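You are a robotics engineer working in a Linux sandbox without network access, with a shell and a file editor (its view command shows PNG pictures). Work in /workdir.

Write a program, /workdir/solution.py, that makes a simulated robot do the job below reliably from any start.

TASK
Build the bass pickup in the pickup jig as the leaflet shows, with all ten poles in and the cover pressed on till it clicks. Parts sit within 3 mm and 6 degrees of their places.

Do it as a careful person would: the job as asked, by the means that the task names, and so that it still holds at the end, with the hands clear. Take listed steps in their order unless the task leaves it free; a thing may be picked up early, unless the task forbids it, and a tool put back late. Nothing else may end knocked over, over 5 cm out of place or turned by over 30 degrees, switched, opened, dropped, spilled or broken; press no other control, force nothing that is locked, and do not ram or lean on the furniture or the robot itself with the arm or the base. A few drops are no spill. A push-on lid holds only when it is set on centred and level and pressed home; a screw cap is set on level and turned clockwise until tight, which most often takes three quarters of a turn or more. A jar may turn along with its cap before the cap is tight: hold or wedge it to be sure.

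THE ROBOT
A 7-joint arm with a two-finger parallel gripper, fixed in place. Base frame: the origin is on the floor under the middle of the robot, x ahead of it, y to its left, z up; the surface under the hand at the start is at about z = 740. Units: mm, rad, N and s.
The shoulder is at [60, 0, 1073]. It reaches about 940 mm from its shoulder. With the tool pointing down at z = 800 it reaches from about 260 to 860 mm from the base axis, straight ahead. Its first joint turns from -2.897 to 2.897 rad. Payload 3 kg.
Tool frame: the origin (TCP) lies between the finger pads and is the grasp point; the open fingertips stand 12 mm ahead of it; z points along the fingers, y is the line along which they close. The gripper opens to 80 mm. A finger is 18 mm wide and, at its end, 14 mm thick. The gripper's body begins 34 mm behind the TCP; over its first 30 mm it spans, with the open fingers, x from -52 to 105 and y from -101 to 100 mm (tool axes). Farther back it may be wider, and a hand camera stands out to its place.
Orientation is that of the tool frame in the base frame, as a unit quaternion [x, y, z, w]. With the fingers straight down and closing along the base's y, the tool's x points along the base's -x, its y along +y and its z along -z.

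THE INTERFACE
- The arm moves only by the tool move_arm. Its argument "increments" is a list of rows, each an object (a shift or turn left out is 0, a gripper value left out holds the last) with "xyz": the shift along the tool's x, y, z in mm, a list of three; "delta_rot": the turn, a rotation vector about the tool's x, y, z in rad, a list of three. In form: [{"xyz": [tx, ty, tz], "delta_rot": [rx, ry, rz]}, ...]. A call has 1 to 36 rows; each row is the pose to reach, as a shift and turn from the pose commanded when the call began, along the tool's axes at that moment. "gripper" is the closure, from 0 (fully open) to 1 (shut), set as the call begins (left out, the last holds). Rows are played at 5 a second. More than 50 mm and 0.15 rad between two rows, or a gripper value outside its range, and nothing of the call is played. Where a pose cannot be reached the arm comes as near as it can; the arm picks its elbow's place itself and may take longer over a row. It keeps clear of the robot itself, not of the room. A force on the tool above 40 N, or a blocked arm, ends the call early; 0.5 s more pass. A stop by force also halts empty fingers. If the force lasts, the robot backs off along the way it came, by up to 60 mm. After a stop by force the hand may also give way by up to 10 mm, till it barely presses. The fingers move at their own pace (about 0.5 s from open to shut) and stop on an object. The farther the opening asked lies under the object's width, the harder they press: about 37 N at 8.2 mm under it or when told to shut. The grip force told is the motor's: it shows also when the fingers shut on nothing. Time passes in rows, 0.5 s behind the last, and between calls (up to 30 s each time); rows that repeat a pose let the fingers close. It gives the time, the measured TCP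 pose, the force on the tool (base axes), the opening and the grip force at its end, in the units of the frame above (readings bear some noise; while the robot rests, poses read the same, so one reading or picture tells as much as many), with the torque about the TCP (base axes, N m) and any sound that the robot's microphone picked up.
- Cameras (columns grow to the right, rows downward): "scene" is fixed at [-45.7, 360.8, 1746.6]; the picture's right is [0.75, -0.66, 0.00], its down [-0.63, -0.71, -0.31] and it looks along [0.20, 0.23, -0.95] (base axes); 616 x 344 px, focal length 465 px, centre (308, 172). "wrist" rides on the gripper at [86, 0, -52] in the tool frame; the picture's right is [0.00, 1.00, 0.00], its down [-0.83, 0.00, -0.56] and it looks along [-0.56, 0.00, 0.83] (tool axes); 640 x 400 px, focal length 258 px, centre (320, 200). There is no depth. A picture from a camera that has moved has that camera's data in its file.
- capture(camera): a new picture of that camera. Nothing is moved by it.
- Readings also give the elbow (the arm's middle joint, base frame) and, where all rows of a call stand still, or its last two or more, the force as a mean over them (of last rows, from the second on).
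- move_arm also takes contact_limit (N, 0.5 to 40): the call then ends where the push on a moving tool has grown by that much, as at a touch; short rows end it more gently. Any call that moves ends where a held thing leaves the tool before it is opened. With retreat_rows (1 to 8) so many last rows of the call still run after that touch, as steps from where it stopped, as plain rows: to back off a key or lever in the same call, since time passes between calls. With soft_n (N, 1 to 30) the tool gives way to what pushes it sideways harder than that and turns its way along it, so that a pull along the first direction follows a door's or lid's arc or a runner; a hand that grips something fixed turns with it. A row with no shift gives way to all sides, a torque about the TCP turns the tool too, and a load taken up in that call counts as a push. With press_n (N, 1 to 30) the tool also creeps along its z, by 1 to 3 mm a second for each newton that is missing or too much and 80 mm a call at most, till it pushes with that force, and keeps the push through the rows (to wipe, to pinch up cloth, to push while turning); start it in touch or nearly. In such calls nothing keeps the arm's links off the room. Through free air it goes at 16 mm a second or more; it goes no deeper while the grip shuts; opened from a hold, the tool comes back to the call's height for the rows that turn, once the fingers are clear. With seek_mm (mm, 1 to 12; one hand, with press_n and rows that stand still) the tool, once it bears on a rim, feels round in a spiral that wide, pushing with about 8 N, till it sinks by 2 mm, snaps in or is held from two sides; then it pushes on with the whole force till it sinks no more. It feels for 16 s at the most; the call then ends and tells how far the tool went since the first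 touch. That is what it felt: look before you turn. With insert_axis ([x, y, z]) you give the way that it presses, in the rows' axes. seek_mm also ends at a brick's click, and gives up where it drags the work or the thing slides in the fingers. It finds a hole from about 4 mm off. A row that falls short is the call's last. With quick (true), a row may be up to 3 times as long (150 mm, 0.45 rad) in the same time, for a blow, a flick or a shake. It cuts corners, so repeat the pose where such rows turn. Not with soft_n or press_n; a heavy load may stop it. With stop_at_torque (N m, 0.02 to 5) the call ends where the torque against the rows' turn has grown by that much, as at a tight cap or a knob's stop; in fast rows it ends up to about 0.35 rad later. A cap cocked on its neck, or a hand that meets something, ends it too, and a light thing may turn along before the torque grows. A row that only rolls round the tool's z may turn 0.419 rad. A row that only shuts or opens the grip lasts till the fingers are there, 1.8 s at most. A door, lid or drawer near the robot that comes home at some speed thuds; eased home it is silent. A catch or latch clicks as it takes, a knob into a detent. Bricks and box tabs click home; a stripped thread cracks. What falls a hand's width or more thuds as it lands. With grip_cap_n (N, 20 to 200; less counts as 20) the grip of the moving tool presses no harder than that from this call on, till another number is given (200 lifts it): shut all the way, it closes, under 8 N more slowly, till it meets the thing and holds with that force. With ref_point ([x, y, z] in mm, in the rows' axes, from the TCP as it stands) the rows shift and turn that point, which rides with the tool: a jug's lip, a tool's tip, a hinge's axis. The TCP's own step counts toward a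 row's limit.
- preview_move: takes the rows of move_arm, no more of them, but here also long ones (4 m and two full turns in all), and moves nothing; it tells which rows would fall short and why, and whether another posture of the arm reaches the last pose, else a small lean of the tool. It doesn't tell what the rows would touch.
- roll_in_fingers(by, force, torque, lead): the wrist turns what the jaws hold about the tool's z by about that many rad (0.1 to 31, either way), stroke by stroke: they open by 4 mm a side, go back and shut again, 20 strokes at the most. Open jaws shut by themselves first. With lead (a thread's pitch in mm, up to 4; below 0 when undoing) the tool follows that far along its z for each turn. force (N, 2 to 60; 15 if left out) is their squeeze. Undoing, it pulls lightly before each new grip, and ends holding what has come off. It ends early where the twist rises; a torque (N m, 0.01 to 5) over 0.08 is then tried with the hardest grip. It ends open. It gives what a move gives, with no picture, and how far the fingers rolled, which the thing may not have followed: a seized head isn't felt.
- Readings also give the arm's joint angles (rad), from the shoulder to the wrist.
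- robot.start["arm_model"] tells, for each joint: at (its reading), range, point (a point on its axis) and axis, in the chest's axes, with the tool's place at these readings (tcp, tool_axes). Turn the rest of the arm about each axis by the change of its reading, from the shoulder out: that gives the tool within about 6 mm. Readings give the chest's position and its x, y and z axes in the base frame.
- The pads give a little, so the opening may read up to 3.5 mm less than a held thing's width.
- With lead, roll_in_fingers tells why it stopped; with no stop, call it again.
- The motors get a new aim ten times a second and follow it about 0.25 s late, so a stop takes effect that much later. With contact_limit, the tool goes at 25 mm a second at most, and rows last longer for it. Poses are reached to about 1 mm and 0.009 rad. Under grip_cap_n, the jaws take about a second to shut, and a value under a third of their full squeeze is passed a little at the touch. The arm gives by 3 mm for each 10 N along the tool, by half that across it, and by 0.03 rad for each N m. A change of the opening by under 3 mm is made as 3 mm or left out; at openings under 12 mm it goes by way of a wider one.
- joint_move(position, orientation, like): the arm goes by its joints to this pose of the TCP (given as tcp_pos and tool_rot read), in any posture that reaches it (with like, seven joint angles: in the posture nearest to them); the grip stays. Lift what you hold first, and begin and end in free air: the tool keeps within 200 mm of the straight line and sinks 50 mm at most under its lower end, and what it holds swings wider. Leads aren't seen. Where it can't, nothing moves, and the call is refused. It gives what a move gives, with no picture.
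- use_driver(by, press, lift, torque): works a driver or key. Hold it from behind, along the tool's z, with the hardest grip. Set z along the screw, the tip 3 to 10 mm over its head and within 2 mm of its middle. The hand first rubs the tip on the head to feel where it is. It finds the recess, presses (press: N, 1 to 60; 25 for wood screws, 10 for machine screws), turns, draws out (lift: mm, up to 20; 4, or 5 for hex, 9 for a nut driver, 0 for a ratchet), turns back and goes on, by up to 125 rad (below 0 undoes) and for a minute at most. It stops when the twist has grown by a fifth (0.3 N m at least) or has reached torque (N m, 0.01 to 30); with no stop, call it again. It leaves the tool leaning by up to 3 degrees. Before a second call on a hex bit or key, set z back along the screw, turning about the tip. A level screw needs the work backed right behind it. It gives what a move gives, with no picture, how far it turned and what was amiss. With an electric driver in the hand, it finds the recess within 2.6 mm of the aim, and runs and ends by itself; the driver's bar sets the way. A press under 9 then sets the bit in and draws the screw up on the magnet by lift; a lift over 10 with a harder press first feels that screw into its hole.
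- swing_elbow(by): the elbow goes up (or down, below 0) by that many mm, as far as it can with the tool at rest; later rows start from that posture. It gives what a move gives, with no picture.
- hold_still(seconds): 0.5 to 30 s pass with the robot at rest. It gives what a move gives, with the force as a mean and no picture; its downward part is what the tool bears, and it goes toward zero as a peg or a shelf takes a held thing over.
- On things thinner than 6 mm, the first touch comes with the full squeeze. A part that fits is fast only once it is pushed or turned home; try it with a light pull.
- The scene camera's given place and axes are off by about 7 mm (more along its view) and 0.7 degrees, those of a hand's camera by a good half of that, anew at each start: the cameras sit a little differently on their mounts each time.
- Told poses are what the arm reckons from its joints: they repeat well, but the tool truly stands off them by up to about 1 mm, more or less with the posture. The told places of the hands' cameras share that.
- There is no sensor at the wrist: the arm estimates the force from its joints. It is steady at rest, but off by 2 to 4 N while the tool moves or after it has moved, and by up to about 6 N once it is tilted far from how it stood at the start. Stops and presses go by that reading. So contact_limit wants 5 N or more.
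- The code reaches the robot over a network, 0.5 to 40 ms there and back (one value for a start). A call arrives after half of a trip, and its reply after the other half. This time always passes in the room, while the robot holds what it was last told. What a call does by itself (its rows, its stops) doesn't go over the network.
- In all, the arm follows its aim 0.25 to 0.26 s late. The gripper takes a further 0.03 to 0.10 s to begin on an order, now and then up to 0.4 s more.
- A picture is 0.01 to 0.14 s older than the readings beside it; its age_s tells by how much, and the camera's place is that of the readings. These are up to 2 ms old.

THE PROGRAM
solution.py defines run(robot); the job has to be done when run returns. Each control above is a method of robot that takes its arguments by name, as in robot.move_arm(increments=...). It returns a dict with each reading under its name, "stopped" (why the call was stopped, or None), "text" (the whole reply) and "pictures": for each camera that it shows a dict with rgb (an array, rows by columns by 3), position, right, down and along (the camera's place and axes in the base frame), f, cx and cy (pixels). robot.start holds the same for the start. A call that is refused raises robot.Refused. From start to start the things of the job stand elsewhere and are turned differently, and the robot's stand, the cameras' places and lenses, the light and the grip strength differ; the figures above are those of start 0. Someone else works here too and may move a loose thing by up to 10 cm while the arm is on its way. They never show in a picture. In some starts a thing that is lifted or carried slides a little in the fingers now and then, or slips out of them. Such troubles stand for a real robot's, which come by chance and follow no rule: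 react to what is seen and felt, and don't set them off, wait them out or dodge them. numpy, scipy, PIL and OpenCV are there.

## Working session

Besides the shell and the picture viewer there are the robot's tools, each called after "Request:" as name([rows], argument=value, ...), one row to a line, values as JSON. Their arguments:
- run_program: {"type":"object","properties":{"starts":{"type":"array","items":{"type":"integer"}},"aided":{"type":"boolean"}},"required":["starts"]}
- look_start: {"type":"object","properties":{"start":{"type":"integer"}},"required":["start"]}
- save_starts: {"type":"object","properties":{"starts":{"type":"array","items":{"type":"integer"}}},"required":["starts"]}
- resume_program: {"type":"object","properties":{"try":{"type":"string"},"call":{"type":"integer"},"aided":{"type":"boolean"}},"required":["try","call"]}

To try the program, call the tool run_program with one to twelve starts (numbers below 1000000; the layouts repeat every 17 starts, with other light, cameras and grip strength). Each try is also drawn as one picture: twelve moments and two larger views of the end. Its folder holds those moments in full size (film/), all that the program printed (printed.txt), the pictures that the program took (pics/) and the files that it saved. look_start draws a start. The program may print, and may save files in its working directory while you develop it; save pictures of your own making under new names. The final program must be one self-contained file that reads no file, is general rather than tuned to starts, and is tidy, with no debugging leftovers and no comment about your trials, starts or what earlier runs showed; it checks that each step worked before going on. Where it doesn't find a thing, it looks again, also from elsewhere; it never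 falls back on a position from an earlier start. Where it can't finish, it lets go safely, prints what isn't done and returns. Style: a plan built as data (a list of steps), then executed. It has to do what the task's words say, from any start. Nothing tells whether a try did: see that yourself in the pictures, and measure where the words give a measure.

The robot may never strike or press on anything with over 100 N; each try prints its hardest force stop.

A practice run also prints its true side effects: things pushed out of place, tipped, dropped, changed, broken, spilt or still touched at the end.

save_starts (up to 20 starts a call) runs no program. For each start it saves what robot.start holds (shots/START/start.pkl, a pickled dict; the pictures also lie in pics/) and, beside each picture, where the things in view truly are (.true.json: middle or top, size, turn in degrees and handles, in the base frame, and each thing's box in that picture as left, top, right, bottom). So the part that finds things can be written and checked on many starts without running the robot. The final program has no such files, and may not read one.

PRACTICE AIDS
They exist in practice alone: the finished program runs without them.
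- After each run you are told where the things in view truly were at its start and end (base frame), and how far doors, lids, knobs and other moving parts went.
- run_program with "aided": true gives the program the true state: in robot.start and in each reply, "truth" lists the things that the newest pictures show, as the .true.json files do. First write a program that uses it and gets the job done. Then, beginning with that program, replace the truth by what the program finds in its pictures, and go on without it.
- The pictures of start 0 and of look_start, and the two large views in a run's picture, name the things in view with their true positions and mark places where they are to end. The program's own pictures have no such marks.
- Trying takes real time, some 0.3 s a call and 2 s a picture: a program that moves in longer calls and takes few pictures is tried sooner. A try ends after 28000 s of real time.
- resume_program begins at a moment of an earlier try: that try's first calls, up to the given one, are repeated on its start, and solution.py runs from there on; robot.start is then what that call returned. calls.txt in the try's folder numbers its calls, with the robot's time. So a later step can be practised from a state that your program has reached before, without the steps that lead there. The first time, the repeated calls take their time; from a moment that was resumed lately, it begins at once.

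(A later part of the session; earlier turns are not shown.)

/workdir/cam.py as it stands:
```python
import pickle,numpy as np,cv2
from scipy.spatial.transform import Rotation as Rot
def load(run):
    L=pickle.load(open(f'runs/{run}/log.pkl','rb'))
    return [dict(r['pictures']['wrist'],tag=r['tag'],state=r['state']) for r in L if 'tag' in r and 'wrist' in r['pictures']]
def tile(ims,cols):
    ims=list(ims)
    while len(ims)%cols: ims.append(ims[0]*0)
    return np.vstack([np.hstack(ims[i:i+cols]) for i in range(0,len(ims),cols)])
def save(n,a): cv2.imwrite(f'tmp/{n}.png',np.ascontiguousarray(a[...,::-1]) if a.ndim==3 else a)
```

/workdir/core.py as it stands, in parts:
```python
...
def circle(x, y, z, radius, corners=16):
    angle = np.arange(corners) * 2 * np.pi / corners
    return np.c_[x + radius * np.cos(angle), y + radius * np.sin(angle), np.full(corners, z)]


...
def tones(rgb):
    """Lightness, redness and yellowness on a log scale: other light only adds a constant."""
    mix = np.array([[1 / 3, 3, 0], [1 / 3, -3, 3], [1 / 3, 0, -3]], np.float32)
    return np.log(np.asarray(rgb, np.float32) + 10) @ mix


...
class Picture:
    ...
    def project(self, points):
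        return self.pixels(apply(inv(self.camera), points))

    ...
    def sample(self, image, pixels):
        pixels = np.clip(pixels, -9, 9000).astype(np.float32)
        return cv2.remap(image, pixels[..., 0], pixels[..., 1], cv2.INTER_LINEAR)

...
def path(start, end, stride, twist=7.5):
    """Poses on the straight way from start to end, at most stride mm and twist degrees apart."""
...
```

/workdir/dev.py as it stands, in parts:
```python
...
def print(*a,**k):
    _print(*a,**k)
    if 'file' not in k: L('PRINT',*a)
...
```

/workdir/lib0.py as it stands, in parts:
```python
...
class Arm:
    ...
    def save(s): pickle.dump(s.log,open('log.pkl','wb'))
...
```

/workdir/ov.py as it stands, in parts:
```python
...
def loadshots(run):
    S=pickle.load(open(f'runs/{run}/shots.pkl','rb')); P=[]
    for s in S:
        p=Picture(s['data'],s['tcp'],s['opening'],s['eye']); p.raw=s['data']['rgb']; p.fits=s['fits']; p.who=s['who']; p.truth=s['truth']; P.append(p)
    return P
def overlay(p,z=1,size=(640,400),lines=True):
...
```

Request:
run_program(starts=[0,1,4,5,11,14], aided=true)

```text
start 0: the program ran to its end; ended at 1309 s after 495 calls; force stops 0; side effects: none; picture: runs/015_start0/film.png
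truly, at the start (base frame, mm): green baseplate middle [43.0, 745.0, 758.0], turned 11.0 degrees; wound bass coil middle [-94.0, 620.0, 747.0], turned -169.0 degrees; wound bass coil middle [44.0, 496.0, 747.0], turned 131.0 degrees; pole piece middle [370.0, 518.0, 750.0], turned -46.0 degrees; black bass cover middle [361.0, 767.0, 749.0], turned 176.0 degrees; control pot middle [507.0, 560.0, 757.0], turned 20.0 degrees; control pot middle [442.0, 626.0, 757.0], turned -35.0 degrees; drilled pole block middle [280.0, 630.0, 749.0], turned 0.0 degrees
truly, at the end (base frame, mm): green baseplate middle [100.0, 605.0, 760.0], turned 0.0 degrees; wound bass coil middle [97.0, 618.0, 781.0], turned 179.0 degrees; wound bass coil middle [99.0, 617.0, 766.0], turned 180.0 degrees; pole piece middle [197.0, 590.0, 750.0], turned -144.0 degrees; pole piece middle [175.0, 777.0, 750.0], turned 4.0 degrees; pole piece middle [204.0, 795.0, 750.0], turned -154.0 degrees; pole piece middle [2.0, 589.0, 750.0], turned -165.0 degrees; pole piece middle [180.0, 542.0, 750.0], turned 141.0 degrees; pole piece middle [228.0, 616.0, 750.0], turned -14.0 degrees; black bass cover middle [361.0, 767.0, 749.0], turned 176.0 degrees; baseplate rest middle [43.0, 745.0, 747.0], turned 11.0 degrees; drilled pole block middle [280.0, 630.0, 749.0], turned 0.0 degrees; bass pickup leaflet middle [89.0, 926.0, 873.0], turned 0.0 degrees; control pot middle [442.0, 626.0, 757.0], turned -35.0 degrees; control pot middle [504.0, 692.0, 757.0], turned 60.0 degrees; control pot middle [507.0, 560.0, 757.0], turned 20.0 degrees
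set coil 1 on its pins: the coil doesn't sit right
set coil 1 on its pins: the coil doesn't sit right
set coil 1 on its pins: the coil doesn't sit right
set coil 1 on its pins: the coil doesn't sit right
set coil 1 on its pins: the coil doesn't sit right
set coil 1 on its pins: the coil doesn't sit right
set coil 1 on its pins: the coil doesn't sit right
set coil 1 on its pins: the coil doesn't sit right
Not done: set coil 1 on its pins; set coil 2 on its pins; put in pole 1; put in pole 2; put in pole 3; put in pole 4; put in pole 5; put in pole 6; put in pole 7; put in pole 8; put in pole 9; put in pole 10; check the poles; set the cover on; press the cover till it clicks; check the cover and clear the hand

start 1: the program ran to its end; ended at 605 s after 308 calls; force stops 0; side effects: none; picture: runs/015_start1/film.png
truly, at the start (base frame, mm): green baseplate middle [563.0, 538.0, 758.0], turned -55.0 degrees; wound bass coil middle [378.0, 365.0, 747.0], turned 147.0 degrees; wound bass coil middle [387.0, 532.0, 747.0], turned -102.0 degrees; pole piece middle [484.0, 570.0, 750.0], turned 63.0 degrees; pole piece middle [477.0, 308.0, 750.0], turned 46.0 degrees; pole piece middle [616.0, 190.0, 750.0], turned 148.0 degrees; pole piece middle [563.0, 194.0, 750.0], turned 94.0 degrees; pole piece middle [752.0, 410.0, 750.0], turned -162.0 degrees; pole piece middle [713.0, 488.0, 750.0], turned 35.0 degrees; pole piece middle [499.0, 281.0, 750.0], turned -54.0 degrees; black bass cover middle [644.0, 417.0, 749.0], turned -60.0 degrees
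truly, at the end (base frame, mm): green baseplate middle [535.0, 392.0, 760.0], turned -45.0 degrees; wound bass coil middle [543.0, 401.0, 766.0], turned 135.0 degrees; wound bass coil middle [527.0, 384.0, 766.0], turned -45.0 degrees; pole piece middle [530.0, 413.0, 769.0], turned -2.0 degrees; pole piece middle [499.0, 411.0, 779.0], turned 114.0 degrees; pole piece middle [518.0, 426.0, 769.0], turned 59.0 degrees; pole piece middle [567.0, 376.0, 769.0], turned -34.0 degrees; pole piece middle [555.0, 388.0, 769.0], turned 83.0 degrees; pole piece middle [543.0, 400.0, 769.0], turned 88.0 degrees; pole piece middle [713.0, 488.0, 750.0], turned 35.0 degrees; pole piece middle [567.0, 459.0, 745.0], turned -73.0 degrees; black bass cover middle [644.0, 417.0, 749.0], turned -60.0 degrees; baseplate rest middle [563.0, 538.0, 747.0], turned -55.0 degrees; drilled pole block middle [679.0, 283.0, 749.0], turned -45.0 degrees; bass pickup leaflet middle [756.0, 614.0, 873.0], turned -45.0 degrees; control pot middle [791.0, 165.0, 757.0], turned -80.0 degrees
put in pole 1: the pole is not in its hole
put in pole 1: the pole is not in its hole
put in pole 5: can't make out the pole in the hand
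put in pole 6: the arm fell short of its aim
put in pole 6: the arm fell short of its aim
put in pole 6: the arm fell short of its aim
put in pole 6: the arm fell short of its aim
put in pole 6: the arm fell short of its aim
put in pole 6: the arm fell short of its aim
put in pole 6: the arm fell short of its aim
put in pole 6: the arm fell short of its aim
Not done: put in pole 6; put in pole 7; put in pole 8; put in pole 9; put in pole 10; check the poles; set the cover on; press the cover till it clicks; check the cover and clear the hand

start 4: the program ran to its end; ended at 1317 s after 493 calls; force stops 1, the hardest at 76 N; side effects: none; picture: runs/015_start4/film.png
truly, at the start (base frame, mm): green baseplate middle [68.0, 720.0, 758.0], turned 1.0 degrees; wound bass coil middle [6.0, 525.0, 747.0], turned 174.0 degrees; wound bass coil middle [-59.0, 601.0, 747.0], turned 25.0 degrees; pole piece middle [288.0, 740.0, 750.0], turned -19.0 degrees; pole piece middle [422.0, 705.0, 750.0], turned -150.0 degrees; pole piece middle [163.0, 473.0, 750.0], turned 21.0 degrees; pole piece middle [228.0, 543.0, 750.0], turned 139.0 degrees; pole piece middle [388.0, 628.0, 745.0], turned 108.0 degrees; pole piece middle [210.0, 475.0, 750.0], turned -47.0 degrees; pole piece middle [436.0, 569.0, 750.0], turned -177.0 degrees; pole piece middle [109.0, 467.0, 750.0], turned 43.0 degrees; black bass cover middle [200.0, 699.0, 749.0], turned -22.0 degrees; baseplate rest middle [68.0, 720.0, 747.0], turned 1.0 degrees
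truly, at the end (base frame, mm): green baseplate middle [150.0, 605.0, 760.0], turned 0.0 degrees; wound bass coil middle [150.0, 617.0, 766.0], turned -180.0 degrees; wound bass coil middle [151.0, 619.0, 781.0], turned 0.0 degrees; pole piece middle [288.0, 740.0, 750.0], turned -19.0 degrees; pole piece middle [422.0, 705.0, 750.0], turned -150.0 degrees; pole piece middle [228.0, 543.0, 750.0], turned 139.0 degrees; pole piece middle [388.0, 628.0, 745.0], turned 108.0 degrees; black bass cover middle [198.0, 751.0, 749.0], turned -22.0 degrees; baseplate rest middle [68.0, 720.0, 747.0], turned 1.0 degrees; drilled pole block middle [320.0, 614.0, 749.0], turned 0.0 degrees; bass pickup leaflet middle [221.0, 898.0, 873.0], turned -6.0 degrees; control pot middle [492.0, 626.0, 757.0], turned -35.0 degrees; control pot middle [554.0, 692.0, 757.0], turned 60.0 degrees; control pot middle [557.0, 560.0, 757.0], turned 20.0 degrees
set coil 1 on its pins: the coil doesn't sit right
set coil 1 on its pins: the coil doesn't sit right
set coil 1 on its pins: the coil doesn't sit right
set coil 1 on its pins: the coil doesn't sit right
set coil 1 on its pins: the coil doesn't sit right
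set coil 1 on its pins: the coil doesn't sit right
set coil 1 on its pins: the coil doesn't sit right
set coil 1 on its pins: the coil doesn't sit right
Not done: set coil 1 on its pins; set coil 2 on its pins; put in pole 1; put in pole 2; put in pole 3; put in pole 4; put in pole 5; put in pole 6; put in pole 7; put in pole 8; put in pole 9; put in pole 10; check the poles; set the cover on; press the cover till it clicks; check the cover and clear the hand

start 5: the program ran to its end; ended at 520 s after 263 calls; force stops 0; side effects: bp coil is still touched; picture: runs/015_start5/film.png
truly, at the start (base frame, mm): green baseplate middle [-20.0, 737.0, 758.0], turned 2.0 degrees; wound bass coil middle [-150.0, 784.0, 747.0], turned 171.0 degrees; wound bass coil middle [-143.0, 660.0, 747.0], turned -95.0 degrees; pole piece middle [299.0, 543.0, 750.0], turned -159.0 degrees; pole piece middle [338.0, 532.0, 750.0], turned 90.0 degrees; black bass cover middle [110.0, 754.0, 749.0], turned -1.0 degrees; control pot middle [457.0, 560.0, 757.0], turned 20.0 degrees; control pot middle [392.0, 626.0, 757.0], turned -35.0 degrees; drilled pole block middle [237.0, 669.0, 749.0], turned -10.0 degrees; control pot middle [454.0, 692.0, 757.0], turned 60.0 degrees
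truly, at the end (base frame, mm): green baseplate middle [49.0, 604.0, 760.0], turned 0.0 degrees; wound bass coil middle [47.0, 586.0, 817.0], turned 180.0 degrees; wound bass coil middle [49.0, 615.0, 766.0], turned 0.0 degrees; pole piece middle [10.0, 793.0, 750.0], turned 172.0 degrees; pole piece middle [23.0, 514.0, 750.0], turned -49.0 degrees; pole piece middle [71.0, 546.0, 750.0], turned 26.0 degrees; pole piece middle [-32.0, 525.0, 750.0], turned -106.0 degrees; pole piece middle [61.0, 668.0, 750.0], turned 67.0 degrees; black bass cover middle [110.0, 754.0, 749.0], turned -1.0 degrees; baseplate rest middle [-20.0, 737.0, 747.0], turned 2.0 degrees; drilled pole block middle [237.0, 669.0, 749.0], turned -10.0 degrees; bass pickup leaflet middle [66.0, 921.0, 873.0], turned 0.0 degrees; control pot middle [392.0, 626.0, 757.0], turned -35.0 degrees; control pot middle [457.0, 560.0, 757.0], turned 20.0 degrees; control pot middle [454.0, 692.0, 757.0], turned 60.0 degrees
set coil 2 on its pins: something is in the fingers' way at the coil
set coil 2 on its pins: something is in the fingers' way at the coil
set coil 2 on its pins: something is in the fingers' way at the coil
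set coil 2 on its pins: something is in the fingers' way at the coil
set coil 2 on its pins: something is in the fingers' way at the coil
set coil 2 on its pins: the coil is not where it was
set coil 2 on its pins: the coil is not where it was
set coil 2 on its pins: the arm fell short of its aim
Not done: set coil 2 on its pins; put in pole 1; put in pole 2; put in pole 3; put in pole 4; put in pole 5; put in pole 6; put in pole 7; put in pole 8; put in pole 9; put in pole 10; check the poles; set the cover on; press the cover till it clicks; check the cover and clear the hand

start 11: the program ran to its end; ended at 1276 s after 483 calls; force stops 2, the hardest at 65 N; side effects: none; picture: runs/015_start11/film.png
truly, at the start (base frame, mm): green baseplate middle [737.0, 367.0, 758.0], turned -87.0 degrees; wound bass coil middle [727.0, 478.0, 747.0], turned 31.0 degrees; wound bass coil middle [518.0, 536.0, 747.0], turned -71.0 degrees; pole piece middle [646.0, 189.0, 750.0], turned 13.0 degrees; pole piece middle [532.0, 94.0, 750.0], turned 58.0 degrees; pole piece middle [764.0, 147.0, 750.0], turned 38.0 degrees; pole piece middle [556.0, 195.0, 750.0], turned -163.0 degrees; pole piece middle [499.0, 126.0, 750.0], turned -94.0 degrees; pole piece middle [711.0, 218.0, 750.0], turned 128.0 degrees; pole piece middle [681.0, 235.0, 745.0], turned 81.0 degrees; pole piece middle [676.0, 307.0, 750.0], turned 74.0 degrees; pole piece middle [748.0, 35.0, 745.0], turned 73.0 degrees; pole piece middle [512.0, 223.0, 750.0], turned 38.0 degrees; black bass cover middle [449.0, 347.0, 749.0], turned -45.0 degrees; control pot middle [560.0, -106.0, 757.0], turned -70.0 degrees; control pot middle [626.0, -42.0, 757.0], turned -125.0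 degrees
truly, at the end (base frame, mm): green baseplate middle [605.0, 301.0, 760.0], turned -90.0 degrees; wound bass coil middle [618.0, 297.0, 781.0], turned 91.0 degrees; wound bass coil middle [617.0, 301.0, 766.0], turned -90.0 degrees; pole piece middle [646.0, 189.0, 750.0], turned 13.0 degrees; pole piece middle [556.0, 195.0, 750.0], turned -163.0 degrees; pole piece middle [711.0, 218.0, 750.0], turned 128.0 degrees; pole piece middle [681.0, 235.0, 745.0], turned 81.0 degrees; pole piece middle [676.0, 307.0, 750.0], turned 74.0 degrees; pole piece middle [748.0, 35.0, 745.0], turned 73.0 degrees; black bass cover middle [449.0, 347.0, 749.0], turned -45.0 degrees; baseplate rest middle [737.0, 367.0, 747.0], turned -87.0 degrees; drilled pole block middle [646.0, 90.0, 749.0], turned -101.0 degrees; bass pickup leaflet middle [915.0, 304.0, 873.0], turned -90.0 degrees; control pot middle [626.0, -42.0, 757.0], turned -125.0 degrees; control pot middle [693.0, -104.0, 757.0], turned -30.0 degrees; control pot middle [560.0, -106.0, 757.0], turned -70.0 degrees
set coil 1 on its pins: the coil doesn't sit right
set coil 1 on its pins: the coil doesn't sit right
set coil 1 on its pins: the coil doesn't sit right
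set coil 1 on its pins: the coil doesn't sit right
set coil 1 on its pins: the coil doesn't sit right
set coil 1 on its pins: the coil doesn't sit right
set coil 1 on its pins: the coil doesn't sit right
set coil 1 on its pins: the coil doesn't sit right
Not done: set coil 1 on its pins; set coil 2 on its pins; put in pole 1; put in pole 2; put in pole 3; put in pole 4; put in pole 5; put in pole 6; put in pole 7; put in pole 8; put in pole 9; put in pole 10; check the poles; set the cover on; press the cover till it clicks; check the cover and clear the hand

start 14: the program ran to its end; ended at 1285 s after 482 calls; force stops 0; side effects: none; picture: runs/015_start14/film.png
truly, at the start (base frame, mm): green baseplate middle [507.0, 605.0, 758.0], turned -32.0 degrees; wound bass coil middle [411.0, 293.0, 747.0], turned 43.0 degrees; wound bass coil middle [412.0, 577.0, 747.0], turned -59.0 degrees; pole piece middle [725.0, 466.0, 750.0], turned 167.0 degrees; pole piece middle [409.0, 503.0, 750.0], turned -86.0 degrees; pole piece middle [789.0, 318.0, 750.0], turned 3.0 degrees; pole piece middle [675.0, 244.0, 750.0], turned -130.0 degrees; pole piece middle [557.0, 231.0, 750.0], turned 55.0 degrees; pole piece middle [757.0, 264.0, 750.0], turned 57.0 degrees; pole piece middle [544.0, 267.0, 750.0], turned -55.0 degrees; pole piece middle [428.0, 509.0, 745.0], turned -140.0 degrees; pole piece middle [414.0, 405.0, 750.0], turned 107.0 degrees; black bass cover middle [630.0, 480.0, 749.0], turned -104.0 degrees
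truly, at the end (base frame, mm): green baseplate middle [499.0, 428.0, 760.0], turned -45.0 degrees; wound bass coil middle [507.0, 436.0, 766.0], turned -45.0 degrees; wound bass coil middle [507.0, 432.0, 781.0], turned -45.0 degrees; pole piece middle [409.0, 503.0, 750.0], turned -86.0 degrees; pole piece middle [789.0, 318.0, 750.0], turned 3.0 degrees; pole piece middle [725.0, 316.0, 750.0], turned -27.0 degrees; pole piece middle [428.0, 509.0, 745.0], turned -140.0 degrees; black bass cover middle [630.0, 480.0, 749.0], turned -104.0 degrees; baseplate rest middle [507.0, 605.0, 747.0], turned -32.0 degrees; drilled pole block middle [643.0, 318.0, 749.0], turned -45.0 degrees; bass pickup leaflet middle [715.0, 654.0, 873.0], turned -45.0 degrees; control pot middle [755.0, 201.0, 757.0], turned -80.0 degrees; control pot middle [846.0, 204.0, 757.0], turned 15.0 degrees; control pot middle [754.0, 109.0, 757.0], turned -25.0 degrees
set coil 1 on its pins: the coil doesn't sit right
set coil 1 on its pins: the coil doesn't sit right
set coil 1 on its pins: the coil doesn't sit right
set coil 1 on its pins: the coil doesn't sit right
set coil 1 on its pins: the coil doesn't sit right
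set coil 1 on its pins: the coil doesn't sit right
set coil 1 on its pins: the coil doesn't sit right
set coil 1 on its pins: the coil doesn't sit right
Not done: set coil 1 on its pins; set coil 2 on its pins; put in pole 1; put in pole 2; put in pole 3; put in pole 4; put in pole 5; put in pole 6; put in pole 7; put in pole 8; put in pole 9; put in pole 10; check the poles; set the cover on; press the cover till it clicks; check the cover and clear the hand
```

```bash
cd /workdir; ls -d runs/015*; grep cpu runs/015*/log.txt
```

```text
runs/015_start0
runs/015_start1
runs/015_start11
runs/015_start14
runs/015_start4
runs/015_start5
runs/015_start0/log.txt:[1308.9] cpu 282.184318668 pictures 168 calls 285
runs/015_start1/log.txt:[ 605.1] cpu 70.441099227 pictures 102 calls 181
runs/015_start11/log.txt:[1276.3] cpu 279.244851854 pictures 168 calls 280
runs/015_start14/log.txt:[1285.3] cpu 279.798251067 pictures 168 calls 279
runs/015_start4/log.txt:[1317.3] cpu 281.236793292 pictures 168 calls 284
runs/015_start5/log.txt:[ 520.0] cpu 109.19701588000001 pictures 97 calls 141
```

```bash
cd /workdir && cat > lg.sh <<'E'
#!/bin/bash
# lg.sh RUN FROM_REGEX NLINES [EXCLUDE]
sed -n "/$2/,\$p" runs/$1/log.txt | grep -v "${4:-zzzz}" | sed 's/miss(tool)//; s/d(tool)//; s/makeshift False swing 0//; s/  */ /g; s/rot \[-\?0\. -\?0\. -\?0\. \?\]//; s/stopped in row [0-9]*: //; s/the force on the tool changed by as much/touch/; s/\[ /[/g; s/strain 0.0//' | cut -c1-${W:-170} | head -$3
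E
chmod +x lg.sh; for s in 0 4 14; do ./lg.sh 015_start$s 'STEP set coil 1' 16 'sight_in\|choose\|grip:\|look_again\|lined'; echo; done; cat > tmp/t1.py <<'E'
import sys; sys.path.insert(0,'.')
from ov import *
ims=[]
for s in (0,14):
    P=loadshots(f'015_start{s}')
    i=[i for i,p in enumerate(P) if any(f[0]=='confirm_part' for f in p.fits)][1]
    ims.append(overlay(P[i],3))
save('a',tile(ims,2))
E
python3 tmp/t1.py
```

```text
[81.2] STEP set coil 1 on its pins [1.1 0.6 0.4 2. -0.4 0.6 0.2]
[89.0] lower -> short -1.0 [0.08 -0.64 0.96] at [43.9 496.5 756.9] yaw130 p0.0 r-0.1 Fz 1.3
[95.4] follow_slide grip [0.36 0. 16.83] truth-est (tool) [0.06 0.81 0.76]
[97.7] lower: [99.7 618. 781.9] yaw180 p0.1 r-0.1 w21.3 F[0.2 -1.2 1. ] touch a []
[97.7] lower -> short 7.7 [0.08 -0.94 -7.75] at [99.7 618. 781.9] yaw180 p0.1 r-0.1 Fz 1.0
[105.8] feel_in: [99.2 617.8 776.8] yaw180 p0.5 r0.7 w21.3 F[0. 1. -0.6] it sank and bears again, or is held from t ['the tool went since the first touch: [-0.5, -0.3, -4
[113.0] confirm_part pic20 share 1.00 [-1.11 0.74 -0.6 ] rot [2.9 -0.2 0.1] at [99.2 618.1 760. ]
[113.0] PRINT set coil 1 on its pins: the coil doesn't sit right
[115.9] confirm_part pic21 share 0.58 [2.85 -0.78 -8.32] rot [2.2 -0.1 0.1] at [100.7 602.2 767.8]
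[115.9] confirm_part pic21 share 1.00 [-0.96 0.79 -0.62] rot [2.3 -0. 0.2] at [99.2 618. 760. ]
[115.9] confirm_part pic21 share 0.09 [0.42 -0.61 0.71] rot [-0.1 -0.2 0. ] at [100.5 594.2 758.6]
[151.9] UNTWIST [1.46 0.28 0.04 2.06 -0.01 0.81 -0.06] clock: 155.4 tcp_pos: [99.4, 585.8, 940.3] tool_rot: [-0.706, 0.708, 0.001, -0.002] ft_force: [0.4, 
[172.4] survey [('pole ', 279, 631, 740), ('coil', -95, 620, 741), ('cover', 361, 769, 740), ('pole', 284, 532, 750), ('pole', 227, 617, 750), ('pole', 196, 591, 750), ('
[205.7] lower -> short -0.4 [-0.5 0.05 0.36] at [-95. 620.1 757.9] yaw191 p0.0 r0.3 Fz 3.0
[212.2] follow_slide grip [0.51 0. 17.03] truth-est (tool) [0.42 0.71 0.46]
[214.0] lower: [99.3 617.4 791.7] yaw180 p0.1 r-0.1 w21.3 F[2.3 -0.3 3.1] touch a []

[81.8] STEP set coil 1 on its pins [1.5 0.5 -0.1 2. 0.1 0.5 -0.2]
[90.8] lower -> short -0.7 [-0.12 -0.26 0.65] at [6.3 525.3 756.1] yaw173 p0.0 r-0.1 Fz -0.1
[97.4] follow_slide grip [0.12 0. 16.85] truth-est (tool) [-0.41 -0.18 -0.45]
[100.7] lower: [149.9 617.3 775.4] yaw179 p0.1 r0.0 w21.3 F[1.1 -1. 1.1] touch []
[100.7] lower -> short 2.1 [0.23 -0.07 -2.08] at [149.9 617.3 775.4] yaw179 p0.1 r0.0 Fz 1.1
[112.3] feel_in: [151.3 617. 775.1] yaw180 p-0.2 r-0.3 w21.3 F[-0.4 0.3 0.6] it sank and bears again, or is held from t ['the tool went since the first touch: [1.4, -0.5,
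[119.7] confirm_part pic20 share 0.99 [-0.41 -2.09 -0.68] rot [2.9 -0.5 -0.6] at [151.9 617.6 759.2]
[119.7] PRINT set coil 1 on its pins: the coil doesn't sit right
[122.7] confirm_part pic21 share 0.64 [3.29 1.27 -8.84] rot [2.8 0.2 0.3] at [148.3 602. 767.5]
[122.7] confirm_part pic21 share 1.00 [-0.47 -1.98 -0.66] rot [3.1 0.1 0. ] at [151.8 617.6 759.2]
[122.7] confirm_part pic21 share 0.10 [0.61 -0.48 0.95] rot [0.1 0.2 -0.2] at [150. 594.2 757.5]
[159.5] UNTWIST [1.31 0.29 0.11 2.04 -0.04 0.81 -0.11] clock: 163.1 tcp_pos: [150.5, 585.4, 939.6] tool_rot: [-0.703, 0.711, 0.0, -0.001] ft_force: [0.1, -
[180.0] survey [('pole ', 320, 614, 739), ('coil', -59, 602, 740), ('cover', 198, 752, 739), ('pole', 379, 588, 749), ('pole', 228, 543, 749), ('pole', 210, 475, 749), ('
[214.2] lower -> short -0.6 [-0.05 -0.14 0.57] at [-58.2 601.9 756.1] yaw25 p-0.0 r-0.2 Fz 0.8
[221.1] follow_slide grip [0.04 0. 16.83] truth-est (tool) [0.97 -0.14 -0.13]
[222.7] lower: [149.9 617.3 790.6] yaw-1 p0.1 r0.1 w21.3 F[1. 0.2 2. ] touch a []

[80.1] STEP set coil 1 on its pins [0.9 0.5 -0.1 2. 0.1 0.5 -0.1]
[87.1] lower -> short 0.3 [-0.05 0.12 -0.33] at [410.7 292.4 757.6] yaw43 p-0.2 r0.2 Fz 2.0
[94.6] follow_slide grip [-0.01 0. 17.83] truth-est (tool) [0.7 0.57 -0.03]
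[97.8] lower: [506.8 435.2 776.6] yaw-45 p-0.1 r-0.0 w21.2 F[-0.1 1. 3.1] touch []
[97.8] lower -> short 2.7 [-0.47 0.38 -2.67] at [506.8 435.2 776.6] yaw-45 p-0.1 r-0.0 Fz 3.1
[114.9] feel_in: [506.6 436.2 776.3] yaw-46 p-0.5 r0.2 w21.2 F[-5.4 -5.6 9.6] ['the tool went since the first touch: [-0.4, 0.6, -0.3]']
[123.1] confirm_part pic20 share 0.93 [-0.69 0.32 -0.78] rot [3.4 -0.4 -0.6] at [506.4 435.9 758.9]
[123.1] PRINT set coil 1 on its pins: the coil doesn't sit right
[126.0] confirm_part pic21 share 0.63 [2.92 2.08 -9.58] rot [2.5 0.2 0.1] at [494.2 426.1 767.9]
[126.0] confirm_part pic21 share 0.88 [-0.81 0.3 -0.77] rot [3.1 0.2 -0.1] at [506.5 436. 758.9]
[126.0] confirm_part pic21 share 0.08 [0.95 1.36 -0.33] rot [0.2 -0.1 -0.2] at [488.6 419.6 758.4]
[177.4] survey [('pole ', 644, 317, 739), ('coil', 413, 576, 740), ('cover', 631, 479, 738), ('pole', 675, 242, 749), ('pole', 544, 265, 749), ('pole', 414, 404, 749), ('
[211.2] lower -> short 0.0 [-0.07 0.09 -0.01] at [412.5 576.2 756.8] yaw121 p-0.0 r0.0 Fz 1.6
[217.4] follow_slide grip [0.06 -0. 17.41] truth-est (tool) [-0.57 -0.47 -0.61]
[219.2] lower: [506. 435.1 790.7] yaw135 p0.0 r-0.1 w21.4 F[-0.3 0.2 2.4] touch a []
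[219.2] lower -> short 17.2 [0.03 0.25 -17.19] at [506. 435.1 790.7] yaw135 p0.0 r-0.1 Fz 2.4
```

View /workdir/tmp/a.png

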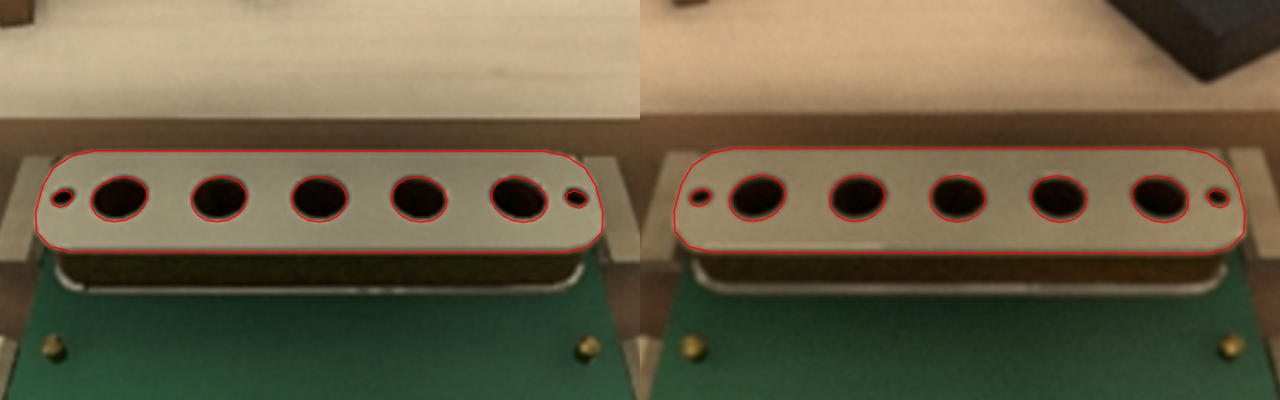

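```bash
cd /workdir && for s in 4 11; do grep -B3 -A1 "above\|force limit\|40 N\|over 40\|exceed" runs/015_start$s/log.txt | cut -c1-190 | head -12; done; echo; ./lg.sh 015_start1 'STEP put in pole 1 ' 200 'sight_in\|choose fit\|grip:\|lined\|confirm_part\|look_at_holes\|survey\|lower: ' | grep -v "^.\{0,9\} look_again.*share [01]\.[09]" | sed -n '1,14p'; echo ...;  W=250 ./lg.sh 015_start1 'STEP put in pole 5 ' 24 'choose fit\|grip:\|lined\|confirm_part\|look_at_holes\|survey\|lower: '
```

```text
[168.4] STEP put in pole 1 [0.8 0.5 -0.1 2. 0.2 0.5 -0.2]
[168.4] choose take the pole: cost 0.1 [474.6 308.1 764.9] yaw42 p0.0 r0.0 open 20 
[176.3] lower -> short -2.9 [0.51 -1.86 2.91] at [476.5 307.2 762. ] yaw42 p0.7 r0.3 Fz 0.0
[182.6] follow_slide grip [-0.93 -0. 12.1 ] truth-est (tool) [-0.19 -1.59 0.21]
[185.7] lower -> short -0.7 [0.48 -0.49 0.71] at [516.8 424.6 786.5] yaw47 p0.5 r0.0 Fz 0.0
[188.6] pole_excess pic29 share 0.25 [0. 0.01 0.15]  at [517.4 426. 769. ]
[188.6] pole_excess pic29 share 0.40 [0.03 0. 1.44]  at [517.4 426. 770.7]
[188.6] pole_excess pic29 share 0.00 [0. 0. 0.]  at [517.4 426. 775.1]
[188.6] PRINT put in pole 1: the pole is not in its hole
[193.7] poles .......... 
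[238.7] choose take the pole: cost 0.2 [497.7 281.7 764.9] yaw18 p0.0 r0.0 open 20 
[255.1] look_again pic45 share 0.89 [-0.56 0.02 -0. ]  at [497.7 281.9 750.1]
[259.0] lower -> short -0.1 [-0.42 -0.26 0.11] at [498.2 281.8 764.8] yaw18 p-0.1 r-0.3 Fz 0.4
[265.6] follow_slide grip [-0.02 -0. 14.8 ] truth-est (tool) [-1.38 -0.42 -0.1 ]
...
[411.4] STEP put in pole 5 [1.3 0.8 -0.7 1.9 0.7 0.8 1. ]
[411.4] choose take the pole: cost 0.1 [693. 214.4 764.9] yaw-48 p0.0 r0.0 open 20 
[414.5] look_again pic76 share 1.00 [-0.23 0.44 -0. ]  at [693. 215. 750.1]
[418.4] lower -> short -0.0 [0.22 0.31 0.01] at [693.1 215.4 764.9] yaw-48 p0.3 r-0.0 Fz 0.5
[420.7] sight_in_hand pic77 share 0.44 [0. -0.01 -0.16] rot [-0.1 -0.1 -0. ] at [693.2 215.3 750.3]
[420.7] sight_in_hand pic77 share 0.43 [-0.03 -0. -2.08] rot [-0. -0.1 -0. ] at [693.3 215.2 750.2]
[420.7] sight_in_hand pic77 share 0.10 [0.01 0.01 0.9 ]  at [693.2 215.3 745.2]
[420.7] sight_in_hand pic77 share 0.10 [-0.01 -0. -0.91] rot [0. 0. -0.] at [693.3 215.2 745. ]
[420.7] PRINT put in pole 5: can't make out the pole in the hand
[422.8] choose put the pole down: cost 2.4 [558. 53.4 764.6] yaw48 p0.1 r0.0 open 20 
[430.2] lower -> short 1.7 [-0.34 -0.1 -1.7 ] at [558.3 53.6 764.8] yaw48 p0.1 r-0.2 Fz 1.2
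[436.9] poles .xxx...... 
[471.1] UNTWIST [0.68 0.3 0.01 2.03 -0. 0.81 -0.08] clock: 473.7 tcp_pos: [518.1, 379.7, 939.8] tool_rot: [-0.38, 0.925, 0.0, 0.0] ft_force: [-2.9, -0.5
[485.7] choose take the pole: cost 0.0 [578. 155.9 764.9] yaw48 p0.0 r0.0 open 20 
[503.0] look_again pic93 share 0.95 [-0.63 -0.1 -0. ]  at [578. 155.8 750.1]
[506.8] lower -> short -0.3 [-0.32 -0.24 0.31] at [578.4 155.9 764.6] yaw48 p-0.2 r-0.2 Fz 1.0
[509.1] sight_in_hand pic94 share 0.75 [0.02 -0.06 0.05] rot [-0. -0.2 0. ] at [578.3 155.6 750.1]
[509.1] sight_in_hand pic94 share 0.75 [-0.01 -0.06 -1.92] rot [-0. -0.2 -0. ] at [578.3 155.6 750. ]
[509.1] sight_in_hand pic94 share 0.24 [0. -0.09 0.37] rot [0. -0. -0.] at [578.3 155.6 745.7]
[509.1] sight_in_hand pic94 share 0.25 [-0.01 -0.08 -0.29]  at [578.3 155.6 744.4]
[515.2] sight_in_hand pic95 share 0.83 [-0.02 0.03 -0.13] rot [0.1 -0.2 0. ] at [564.6 376.7 798. ]
[515.2] follow_slide grip [0.08 0. 15. ] truth-est (tool) [-0.82 -0.23 -0.1 ]
[518.5] lower -> short 0.5 [-0.1 0.84 -0.5 ] at [565.1 377. 787.6] yaw-48 p-0.1 r-0.0 Fz -1.8
[521.2] pole_excess pic96 share 0.80 [-0. -0.02 -0.02] rot [0. 0. -0.] at [564.3 376.6 769.1]
```

```bash
cd /workdir && W=230 ./lg.sh 015_start5 'STEP set coil 2' 200 'sight_in\|choose fit\|grip:\|lined\|confirm_part\|look_at_holes\|survey\|lower: ' | sed -n '1,9p;22,40p'
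```

```text
[112.1] STEP set coil 2 on its pins [1.3 0.6 0.3 2. -0.3 0.5 0.2]
[112.1] choose take the coil: cost 9.7 [-150.3 780. 760.3] yaw170 p8.0 r-17.8 open 36 makeshift True swing 0 
[118.3] look_again pic21 share 0.96 [0.13 0.43 0.06] rot [0.9 -0.2 -0.1] at [-151.3 783.6 739.5]
[122.1] lower -> short 2.4 [-0.59 -0.99 -2.14] at [-150.5 779.9 762.7] yaw170 p7.9 r-17.9 Fz 3.8
[122.1] PRINT set coil 2 on its pins: something is in the fingers' way at the coil
[145.8] choose take the coil: cost 8.8 [-138.6 769.6 770. ] yaw170 p-3.6 r-14.3 open 36 makeshift True swing 0 
[160.3] look_again pic29 share 0.94 [-11.6 -3.63 10.18] rot [3.5 -0.6 1. ] at [-146.9 780.1 744.9]
[160.3] choose take the coil: cost 15.0 [-109.5 771.8 761.4] yaw165 p22.8 r-9.4 open 36 makeshift True swing 0 
[163.4] look_again pic30 share 0.93 [0.52 -0.5 3.31] rot [-2. -2.2 0.8] at [-147.4 781.4 741.8]
[241.0] choose take the coil: cost 10.0 [-150.5 780.2 760.3] yaw170 p8.0 r-17.8 open 36 makeshift True swing 0 
[254.7] look_again pic49 share 0.98 [0.55 0.49 -0.42] rot [1.1 -0.2 0.1] at [-151. 783.6 739.6]
[258.5] lower -> short 1.9 [-0.21 -0.25 -1.94] at [-150. 779.2 762.4] yaw170 p7.9 r-17.8 Fz 0.9
[258.5] PRINT set coil 2 on its pins: something is in the fingers' way at the coil
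[282.5] choose take the coil: cost 9.5 [-138. 771.4 767.4] yaw171 p-1.9 r-15.0 open 36 makeshift True swing 0 
[297.1] look_again pic57 share 0.98 [-12.43 -2.5 9.67] rot [2.3 -0.2 0.3] at [-148.1 781.1 742.8]
[297.1] choose take the coil: cost 15.6 [-110.4 772.5 759.2] yaw166 p24.2 r-11.1 open 36 makeshift True swing 0 
[300.3] look_again pic58 share 0.97 [-0.25 -0.38 2.69] rot [-1.9 -1.4 0.4] at [-149.2 782.3 740.6]
[304.1] lower -> short 1.6 [-0.15 -0.71 -1.56] at [-110.4 773.5 761.5] yaw166 p25.8 r-12.7 Fz 4.4
[304.1] PRINT set coil 2 on its pins: something is in the fingers' way at the coil
[348.4] UNTWIST [1.54 0.27 0.05 2.07 -0.02 0.8 0.03] clock: 351.4 tcp_pos: [49.3, 584.8, 939.0] tool_rot: [0.709, -0.705, 0.002, 0.001] ft_force: [-0.9, 
[368.4] choose take the coil: cost 7.1 [-137.4 762.8 778.1] yaw166 p11.8 r-2.8 open 36 makeshift True swing 0 
[395.7] look_again pic74 share 0.09 [0.44 1.66 0.41] rot [0. 0.5 2. ] at [-139.4 761.8 759.9]
[395.7] PRINT set coil 2 on its pins: the coil is not where it was
[419.1] choose take the coil: cost 9.3 [-134.3 768.3 771.4] yaw168 p4.1 r-13.1 open 36 makeshift True swing 0 
[432.7] look_again pic82 share 0.72 [-8.08 -2.61 8.31] rot [5.1 1. 0.1] at [-142. 777. 749.]
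[432.7] choose take the coil: cost 15.3 [-105.1 768.8 766.8] yaw163 p20.7 r-6.9 open 36 makeshift True swing 0 
[435.3] look_again pic83 share 0.43 [-1.68 -0.07 1.48] rot [0.5 2.5 -0. ] at [-143.9 777.8 748.2]
[435.3] PRINT set coil 2 on its pins: the coil is not where it was
```

```bash
cd /workdir && W=330 ./lg.sh 015_start1 'STEP put in pole 6 ' 9 'choose fit\|grip:\|lined\|confirm_part\|look_at_holes\|survey\|lower: \|sight\|look_ag'; W=300 ./lg.sh 015_start5 '^\[ *4[4-9][0-9]' 12 'choose fit\|grip:\|lined\|confirm_part\|look_at_holes\|survey\|sight\|look_ag' | tail -6;  grep -h "  go: " runs/015_start{4,11}/log.txt | cut -c1-200 | head -4; cat > tmp/t1.py <<'E'
import sys; sys.path.insert(0,'.')
from ov import *
P=loadshots('015_start1')
v=[i for i,p in enumerate(P) if p.who=='view' and any(f[0]=='pole_excess' for f in p.fits)]
print(v)
ims=[overlay(P[i],z,size=(420,300),lines=False) for i,z in ((29,4),(77,4),(95,4),(v[0],3),(v[-2],3),(96,4))]
save('a',tile(ims,3))
E
python3 tmp/t1.py
```

```text
[521.2] STEP put in pole 6 [1. 0.6 -0.4 1.9 0.3 0.7 1.3]
[521.2] choose take the pole: cost 0.0 [747.1 256.4 764.9] yaw-48 p0.0 r0.0 open 20 
[528.1] lower -> short -0.1 [-0.46 0.12 0.11] at [748.1 256.2 764.8] yaw-48 p-0.1 r-0.0 Fz 1.0
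[536.3] follow_slide grip [0.43 0. 14.6 ] truth-est (tool) [-1.44 0.94 -0.1 ]
[537.5] lower -> short 24.0 [0.64 1.75 -24. ] at [500.3 410.8 811.2] yaw-34 p0.3 r0.1 Fz -0.7
[554.6] feel_in: [502.4 413.7 811. ] yaw-35 p0.2 r0.2 w8.2 F[-2.5 -1.9 8. ] ['the tool went since the first touch: [1.5, 2.1, 0.0]']
[557.9] follow_slide grip [0.43 0. 14.6 ] truth-est (tool) [-1.49 0.42 0.61]
[559.0] lower -> short 23.4 [-0.29 0.9 -23.4 ] at [501.4 410.5 810.6] yaw-34 p0.2 r0.1 Fz 0.4
[571.8] feel_in: [496.3 411.9 792.2] yaw-34 p0.2 r0.2 w8.5 F[0. -1. -1.] it sank and bears again, or is held from t ['the tool went since the first touch: [-5.5, 1.6, -6.1]']
[492.2] lower -> short 3.0 [-0.8 -0.43 -2.83] at [-114.8 554.6 762.3] yaw198 p16.0 r-13.4 Fz 1.3
[495.0] choose take the coil: cost 0.1 [-150.8 544.3 762.5] yaw201 p0.0 r-0.0 open 36 
[501.1] lower -> short 0.2 [-0.1 0.09 -0.2 ] at [-153. 544.2 762.7] yaw198 p-0.1 r0.1 Fz 1.1
[508.1] follow_slide grip [-0.07 0. 23.7 ] truth-est (tool) [0.58 -0.1 -0.7 ]
[509.9] lower: [48.5 595.2 796.1] yaw180 p0.0 r0.1 w21.0 F[-1.3 0. -0.4] touch a []
[509.9] lower -> short 16.4 [0.21 -0.41 -16.36] at [48.5 595.2 796.1] yaw180 p0.0 r0.1 Fz -0.4
[30, 49, 78]
```

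View /workdir/tmp/a.png

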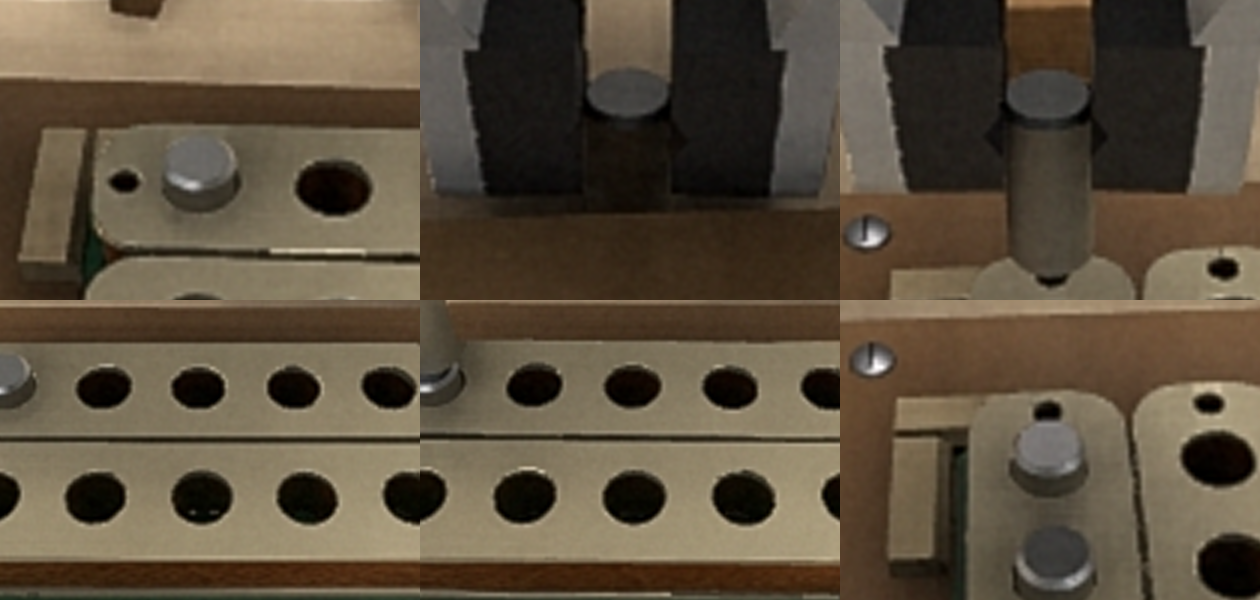

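```bash
cd /workdir && grep -h -i -B1 -A3 "first touch" runs/00*/printed.txt | cut -c1-330 | head -14; grep -h "PRINT\|  go:\|lower:\|feel_in" runs/015_start4/log.txt | grep -v "changed by as\|sit right" | cut -c1-220 | head; cat > tmp/t2.py <<'E'
import sys; sys.path.insert(0,'.')
from ov import *
np.set_printoptions(precision=2,suppress=True,linewidth=150)
rows=[]
for run in ('014_start3','014_start1','015_start1'):
    for p in loadshots(run):
        fs=[f for f in p.fits if f[0]=='pole_excess']
        if not fs or not p.truth: continue
        poles=np.array([t['centre'] for t in p.truth if t['name']=='pole piece']+[[0,0,0]])
        seen=[]
        for f in fs:
            c=f[2][:3,3].copy()
            if any(np.hypot(*(c-q)[:2])<3 for q in seen): continue
            seen.append(c); c[2]=768.5
            there=(np.linalg.norm(poles-c,axis=1)<3.5).any()
            disc_=np.vstack([circle(c[0],c[1],778.5,r,n) for r,n in((1,4),(2.3,10),(3.5,16))])
            t=tones(p.sample(p.rgb,p.project(disc_)[None]))[0]
            ring=np.vstack([circle(c[0],c[1],773.5,9,24)])
            cream=np.median(tones(p.sample(p.rgb,p.project(ring)[None]))[0],axis=0)
            d=t-cream; g=-(d[:,1]+d[:,2])
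            rows.append((there,p.who=='view',np.median(d[:,0]),np.percentile(d[:,0],20),np.median(g),np.percentile(g,20),np.mean((d[:,0]>-.8)&(g>.3)),*cream))
R=np.array(rows)
for th in (0,1):
  for v in (0,1):
    r=R[(R[:,0]==th)&(R[:,1]==v)][:,2:]
    if len(r): print(th,v,len(r),'min',r.min(0),'max',r.max(0))
E
python3 tmp/t2.py
```

```text
pole down [615.9, -51.2, 786.3] [-0.3, 1.4, 3.6] 8.4 26.9 None []
seek [615.0, -51.8, 786.3] [-1.5, -1.0, 3.0] 8.4 27.3 stopped in row 2: it sank and bears again, or is held from two sides; the commanded pose is now the measured one ['mean force: [-0.76, 1.17, 8.83]', 'the tool went since the first touch: [-1.2, -1.0, 0.1]', 'stopped in row 2: it sank and bears again, or is held from two sides
--
pole down 0.8 [616.2, -32.3, 800.9] [0.1, -0.8, 3.0] 8.2 26.5 ['stopped in row 4: the force on the tool changed by as much as was aske']
seek [615.3, -34.6, 790.8] [1.1, 1.5, 1.4] 8.2 26.1 ['the tool went since the first touch: [-1.2, -2.3, -9.8]', 'stopped in row 2: it sank and bears again, or is held from two sides; ']
193.7
pole grip [510.3, -242.5, 766.5] [-0.5, 0.5, 0.3] 8.2 26.5 []
fine 0 [ 0.05 -0.    0.1 ] 0.004
pole down 1.3 [615.8, -67.3, 800.3] [-1.7, 2.0, 2.4] 8.2 26.6 ['stopped in row 4: the force on the tool changed by as much as was aske']
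seek [616.0, -70.0, 790.9] [-1.4, 2.1, 2.7] 8.2 26.9 ['the tool went since the first touch: [0.0, -2.6, -9.4]', 'stopped in row 2: it sank and bears again, or is held from two sides; ']
209.7
pole grip [482.7, -274.0, 766.2] [-1.0, -0.9, 0.1] 8.2 25.3 []
fine 3 [0.35 0.3  0.1 ] 0.0049
--
[ 112.3]    feel_in: [151.3 617.  775.1] yaw180 p-0.2 r-0.3 w21.3 F[-0.4  0.3  0.6] stopped in row 2: it sank and bears again, or is held from t ['the tool went since the first touch: [1.4, -0.5, -0.4]']
[ 239.9]    feel_in: [150.5 620.4 790.4] yaw-1 p-0.0 r0.3 w21.3 F[-1.7 -1.1  7.2]  ['the tool went since the first touch: [0.5, 2.8, -0.4]']
[ 261.6]    feel_in: [153.4 618.6 790. ] yaw-2 p-0.0 r0.2 w21.3 F[1.  0.  8.7]  ['the tool went since the first touch: [2.7, -0.3, -0.3]']
[ 283.1]    feel_in: [153.6 616.6 789.9] yaw-1 p-0.1 r0.1 w21.3 F[-1.7 -0.9  9.4]  ['the tool went since the first touch: [2.5, -0.3, 0.0]']
[ 414.1]    feel_in: [150.5 620.4 790.4] yaw178 p-0.1 r-0.3 w21.3 F[ 0.1 -2.   7. ]  ['the tool went since the first touch: [0.2, 2.7, -0.3]']
[ 435.9]    feel_in: [150.  621.4 789.9] yaw179 p-0.3 r-0.3 w21.3 F[-0.5 -0.1  6.6]  ['the tool went since the first touch: [-0.3, 2.5, -0.3]']
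[ 450.7]    feel_in: [147.  621.  789.7] yaw180 p-0.1 r0.2 w21.3 F[-0.1 -0.9  2.7] stopped in row 2: the force on the tool passed its limit at  ['the tool went since the first touch: [-2.8, 2.0, -0.1]']
[ 580.5]    feel_in: [152.9 618.1 791.1] yaw-2 p-0.0 r0.5 w21.3 F[0.  0.  8.9]  ['the tool went since the first touch: [3.2, -0.2, -0.3]']
[ 602.1]    feel_in: [154.3 616.3 790.6] yaw-2 p0.1 r0.3 w21.3 F[-0.4  0.2  8.8]  ['the tool went since the first touch: [2.7, -1.2, -0.5]']
[ 623.8]    feel_in: [154.3 616.7 790.2] yaw-2 p-0.0 r0.2 w21.3 F[1.  0.5 9.1]  ['the tool went since the first touch: [3.3, -0.8, -0.4]']
0 0 2 min [-0.5  -0.56  0.44  0.1   0.63  4.54  0.24  0.53] max [-0.26 -0.31  0.62  0.55  1.    4.69  0.25  0.53]
0 1 64 min [-2.09 -2.3  -1.47 -1.74  0.    4.73  0.23  0.49] max [-0.06 -1.43  0.19 -0.15  0.    5.41  0.26  0.65]
1 0 23 min [-0.61 -0.67  0.1  -0.03  0.33  4.57  0.18  0.49] max [0.27 0.11 0.83 0.73 1.   4.87 0.27 0.64]
1 1 236 min [-0.43 -0.6  -0.03 -0.07  0.    4.42  0.17  0.36] max [0.26 0.16 0.79 0.72 1.   5.32 0.28 0.65]
```

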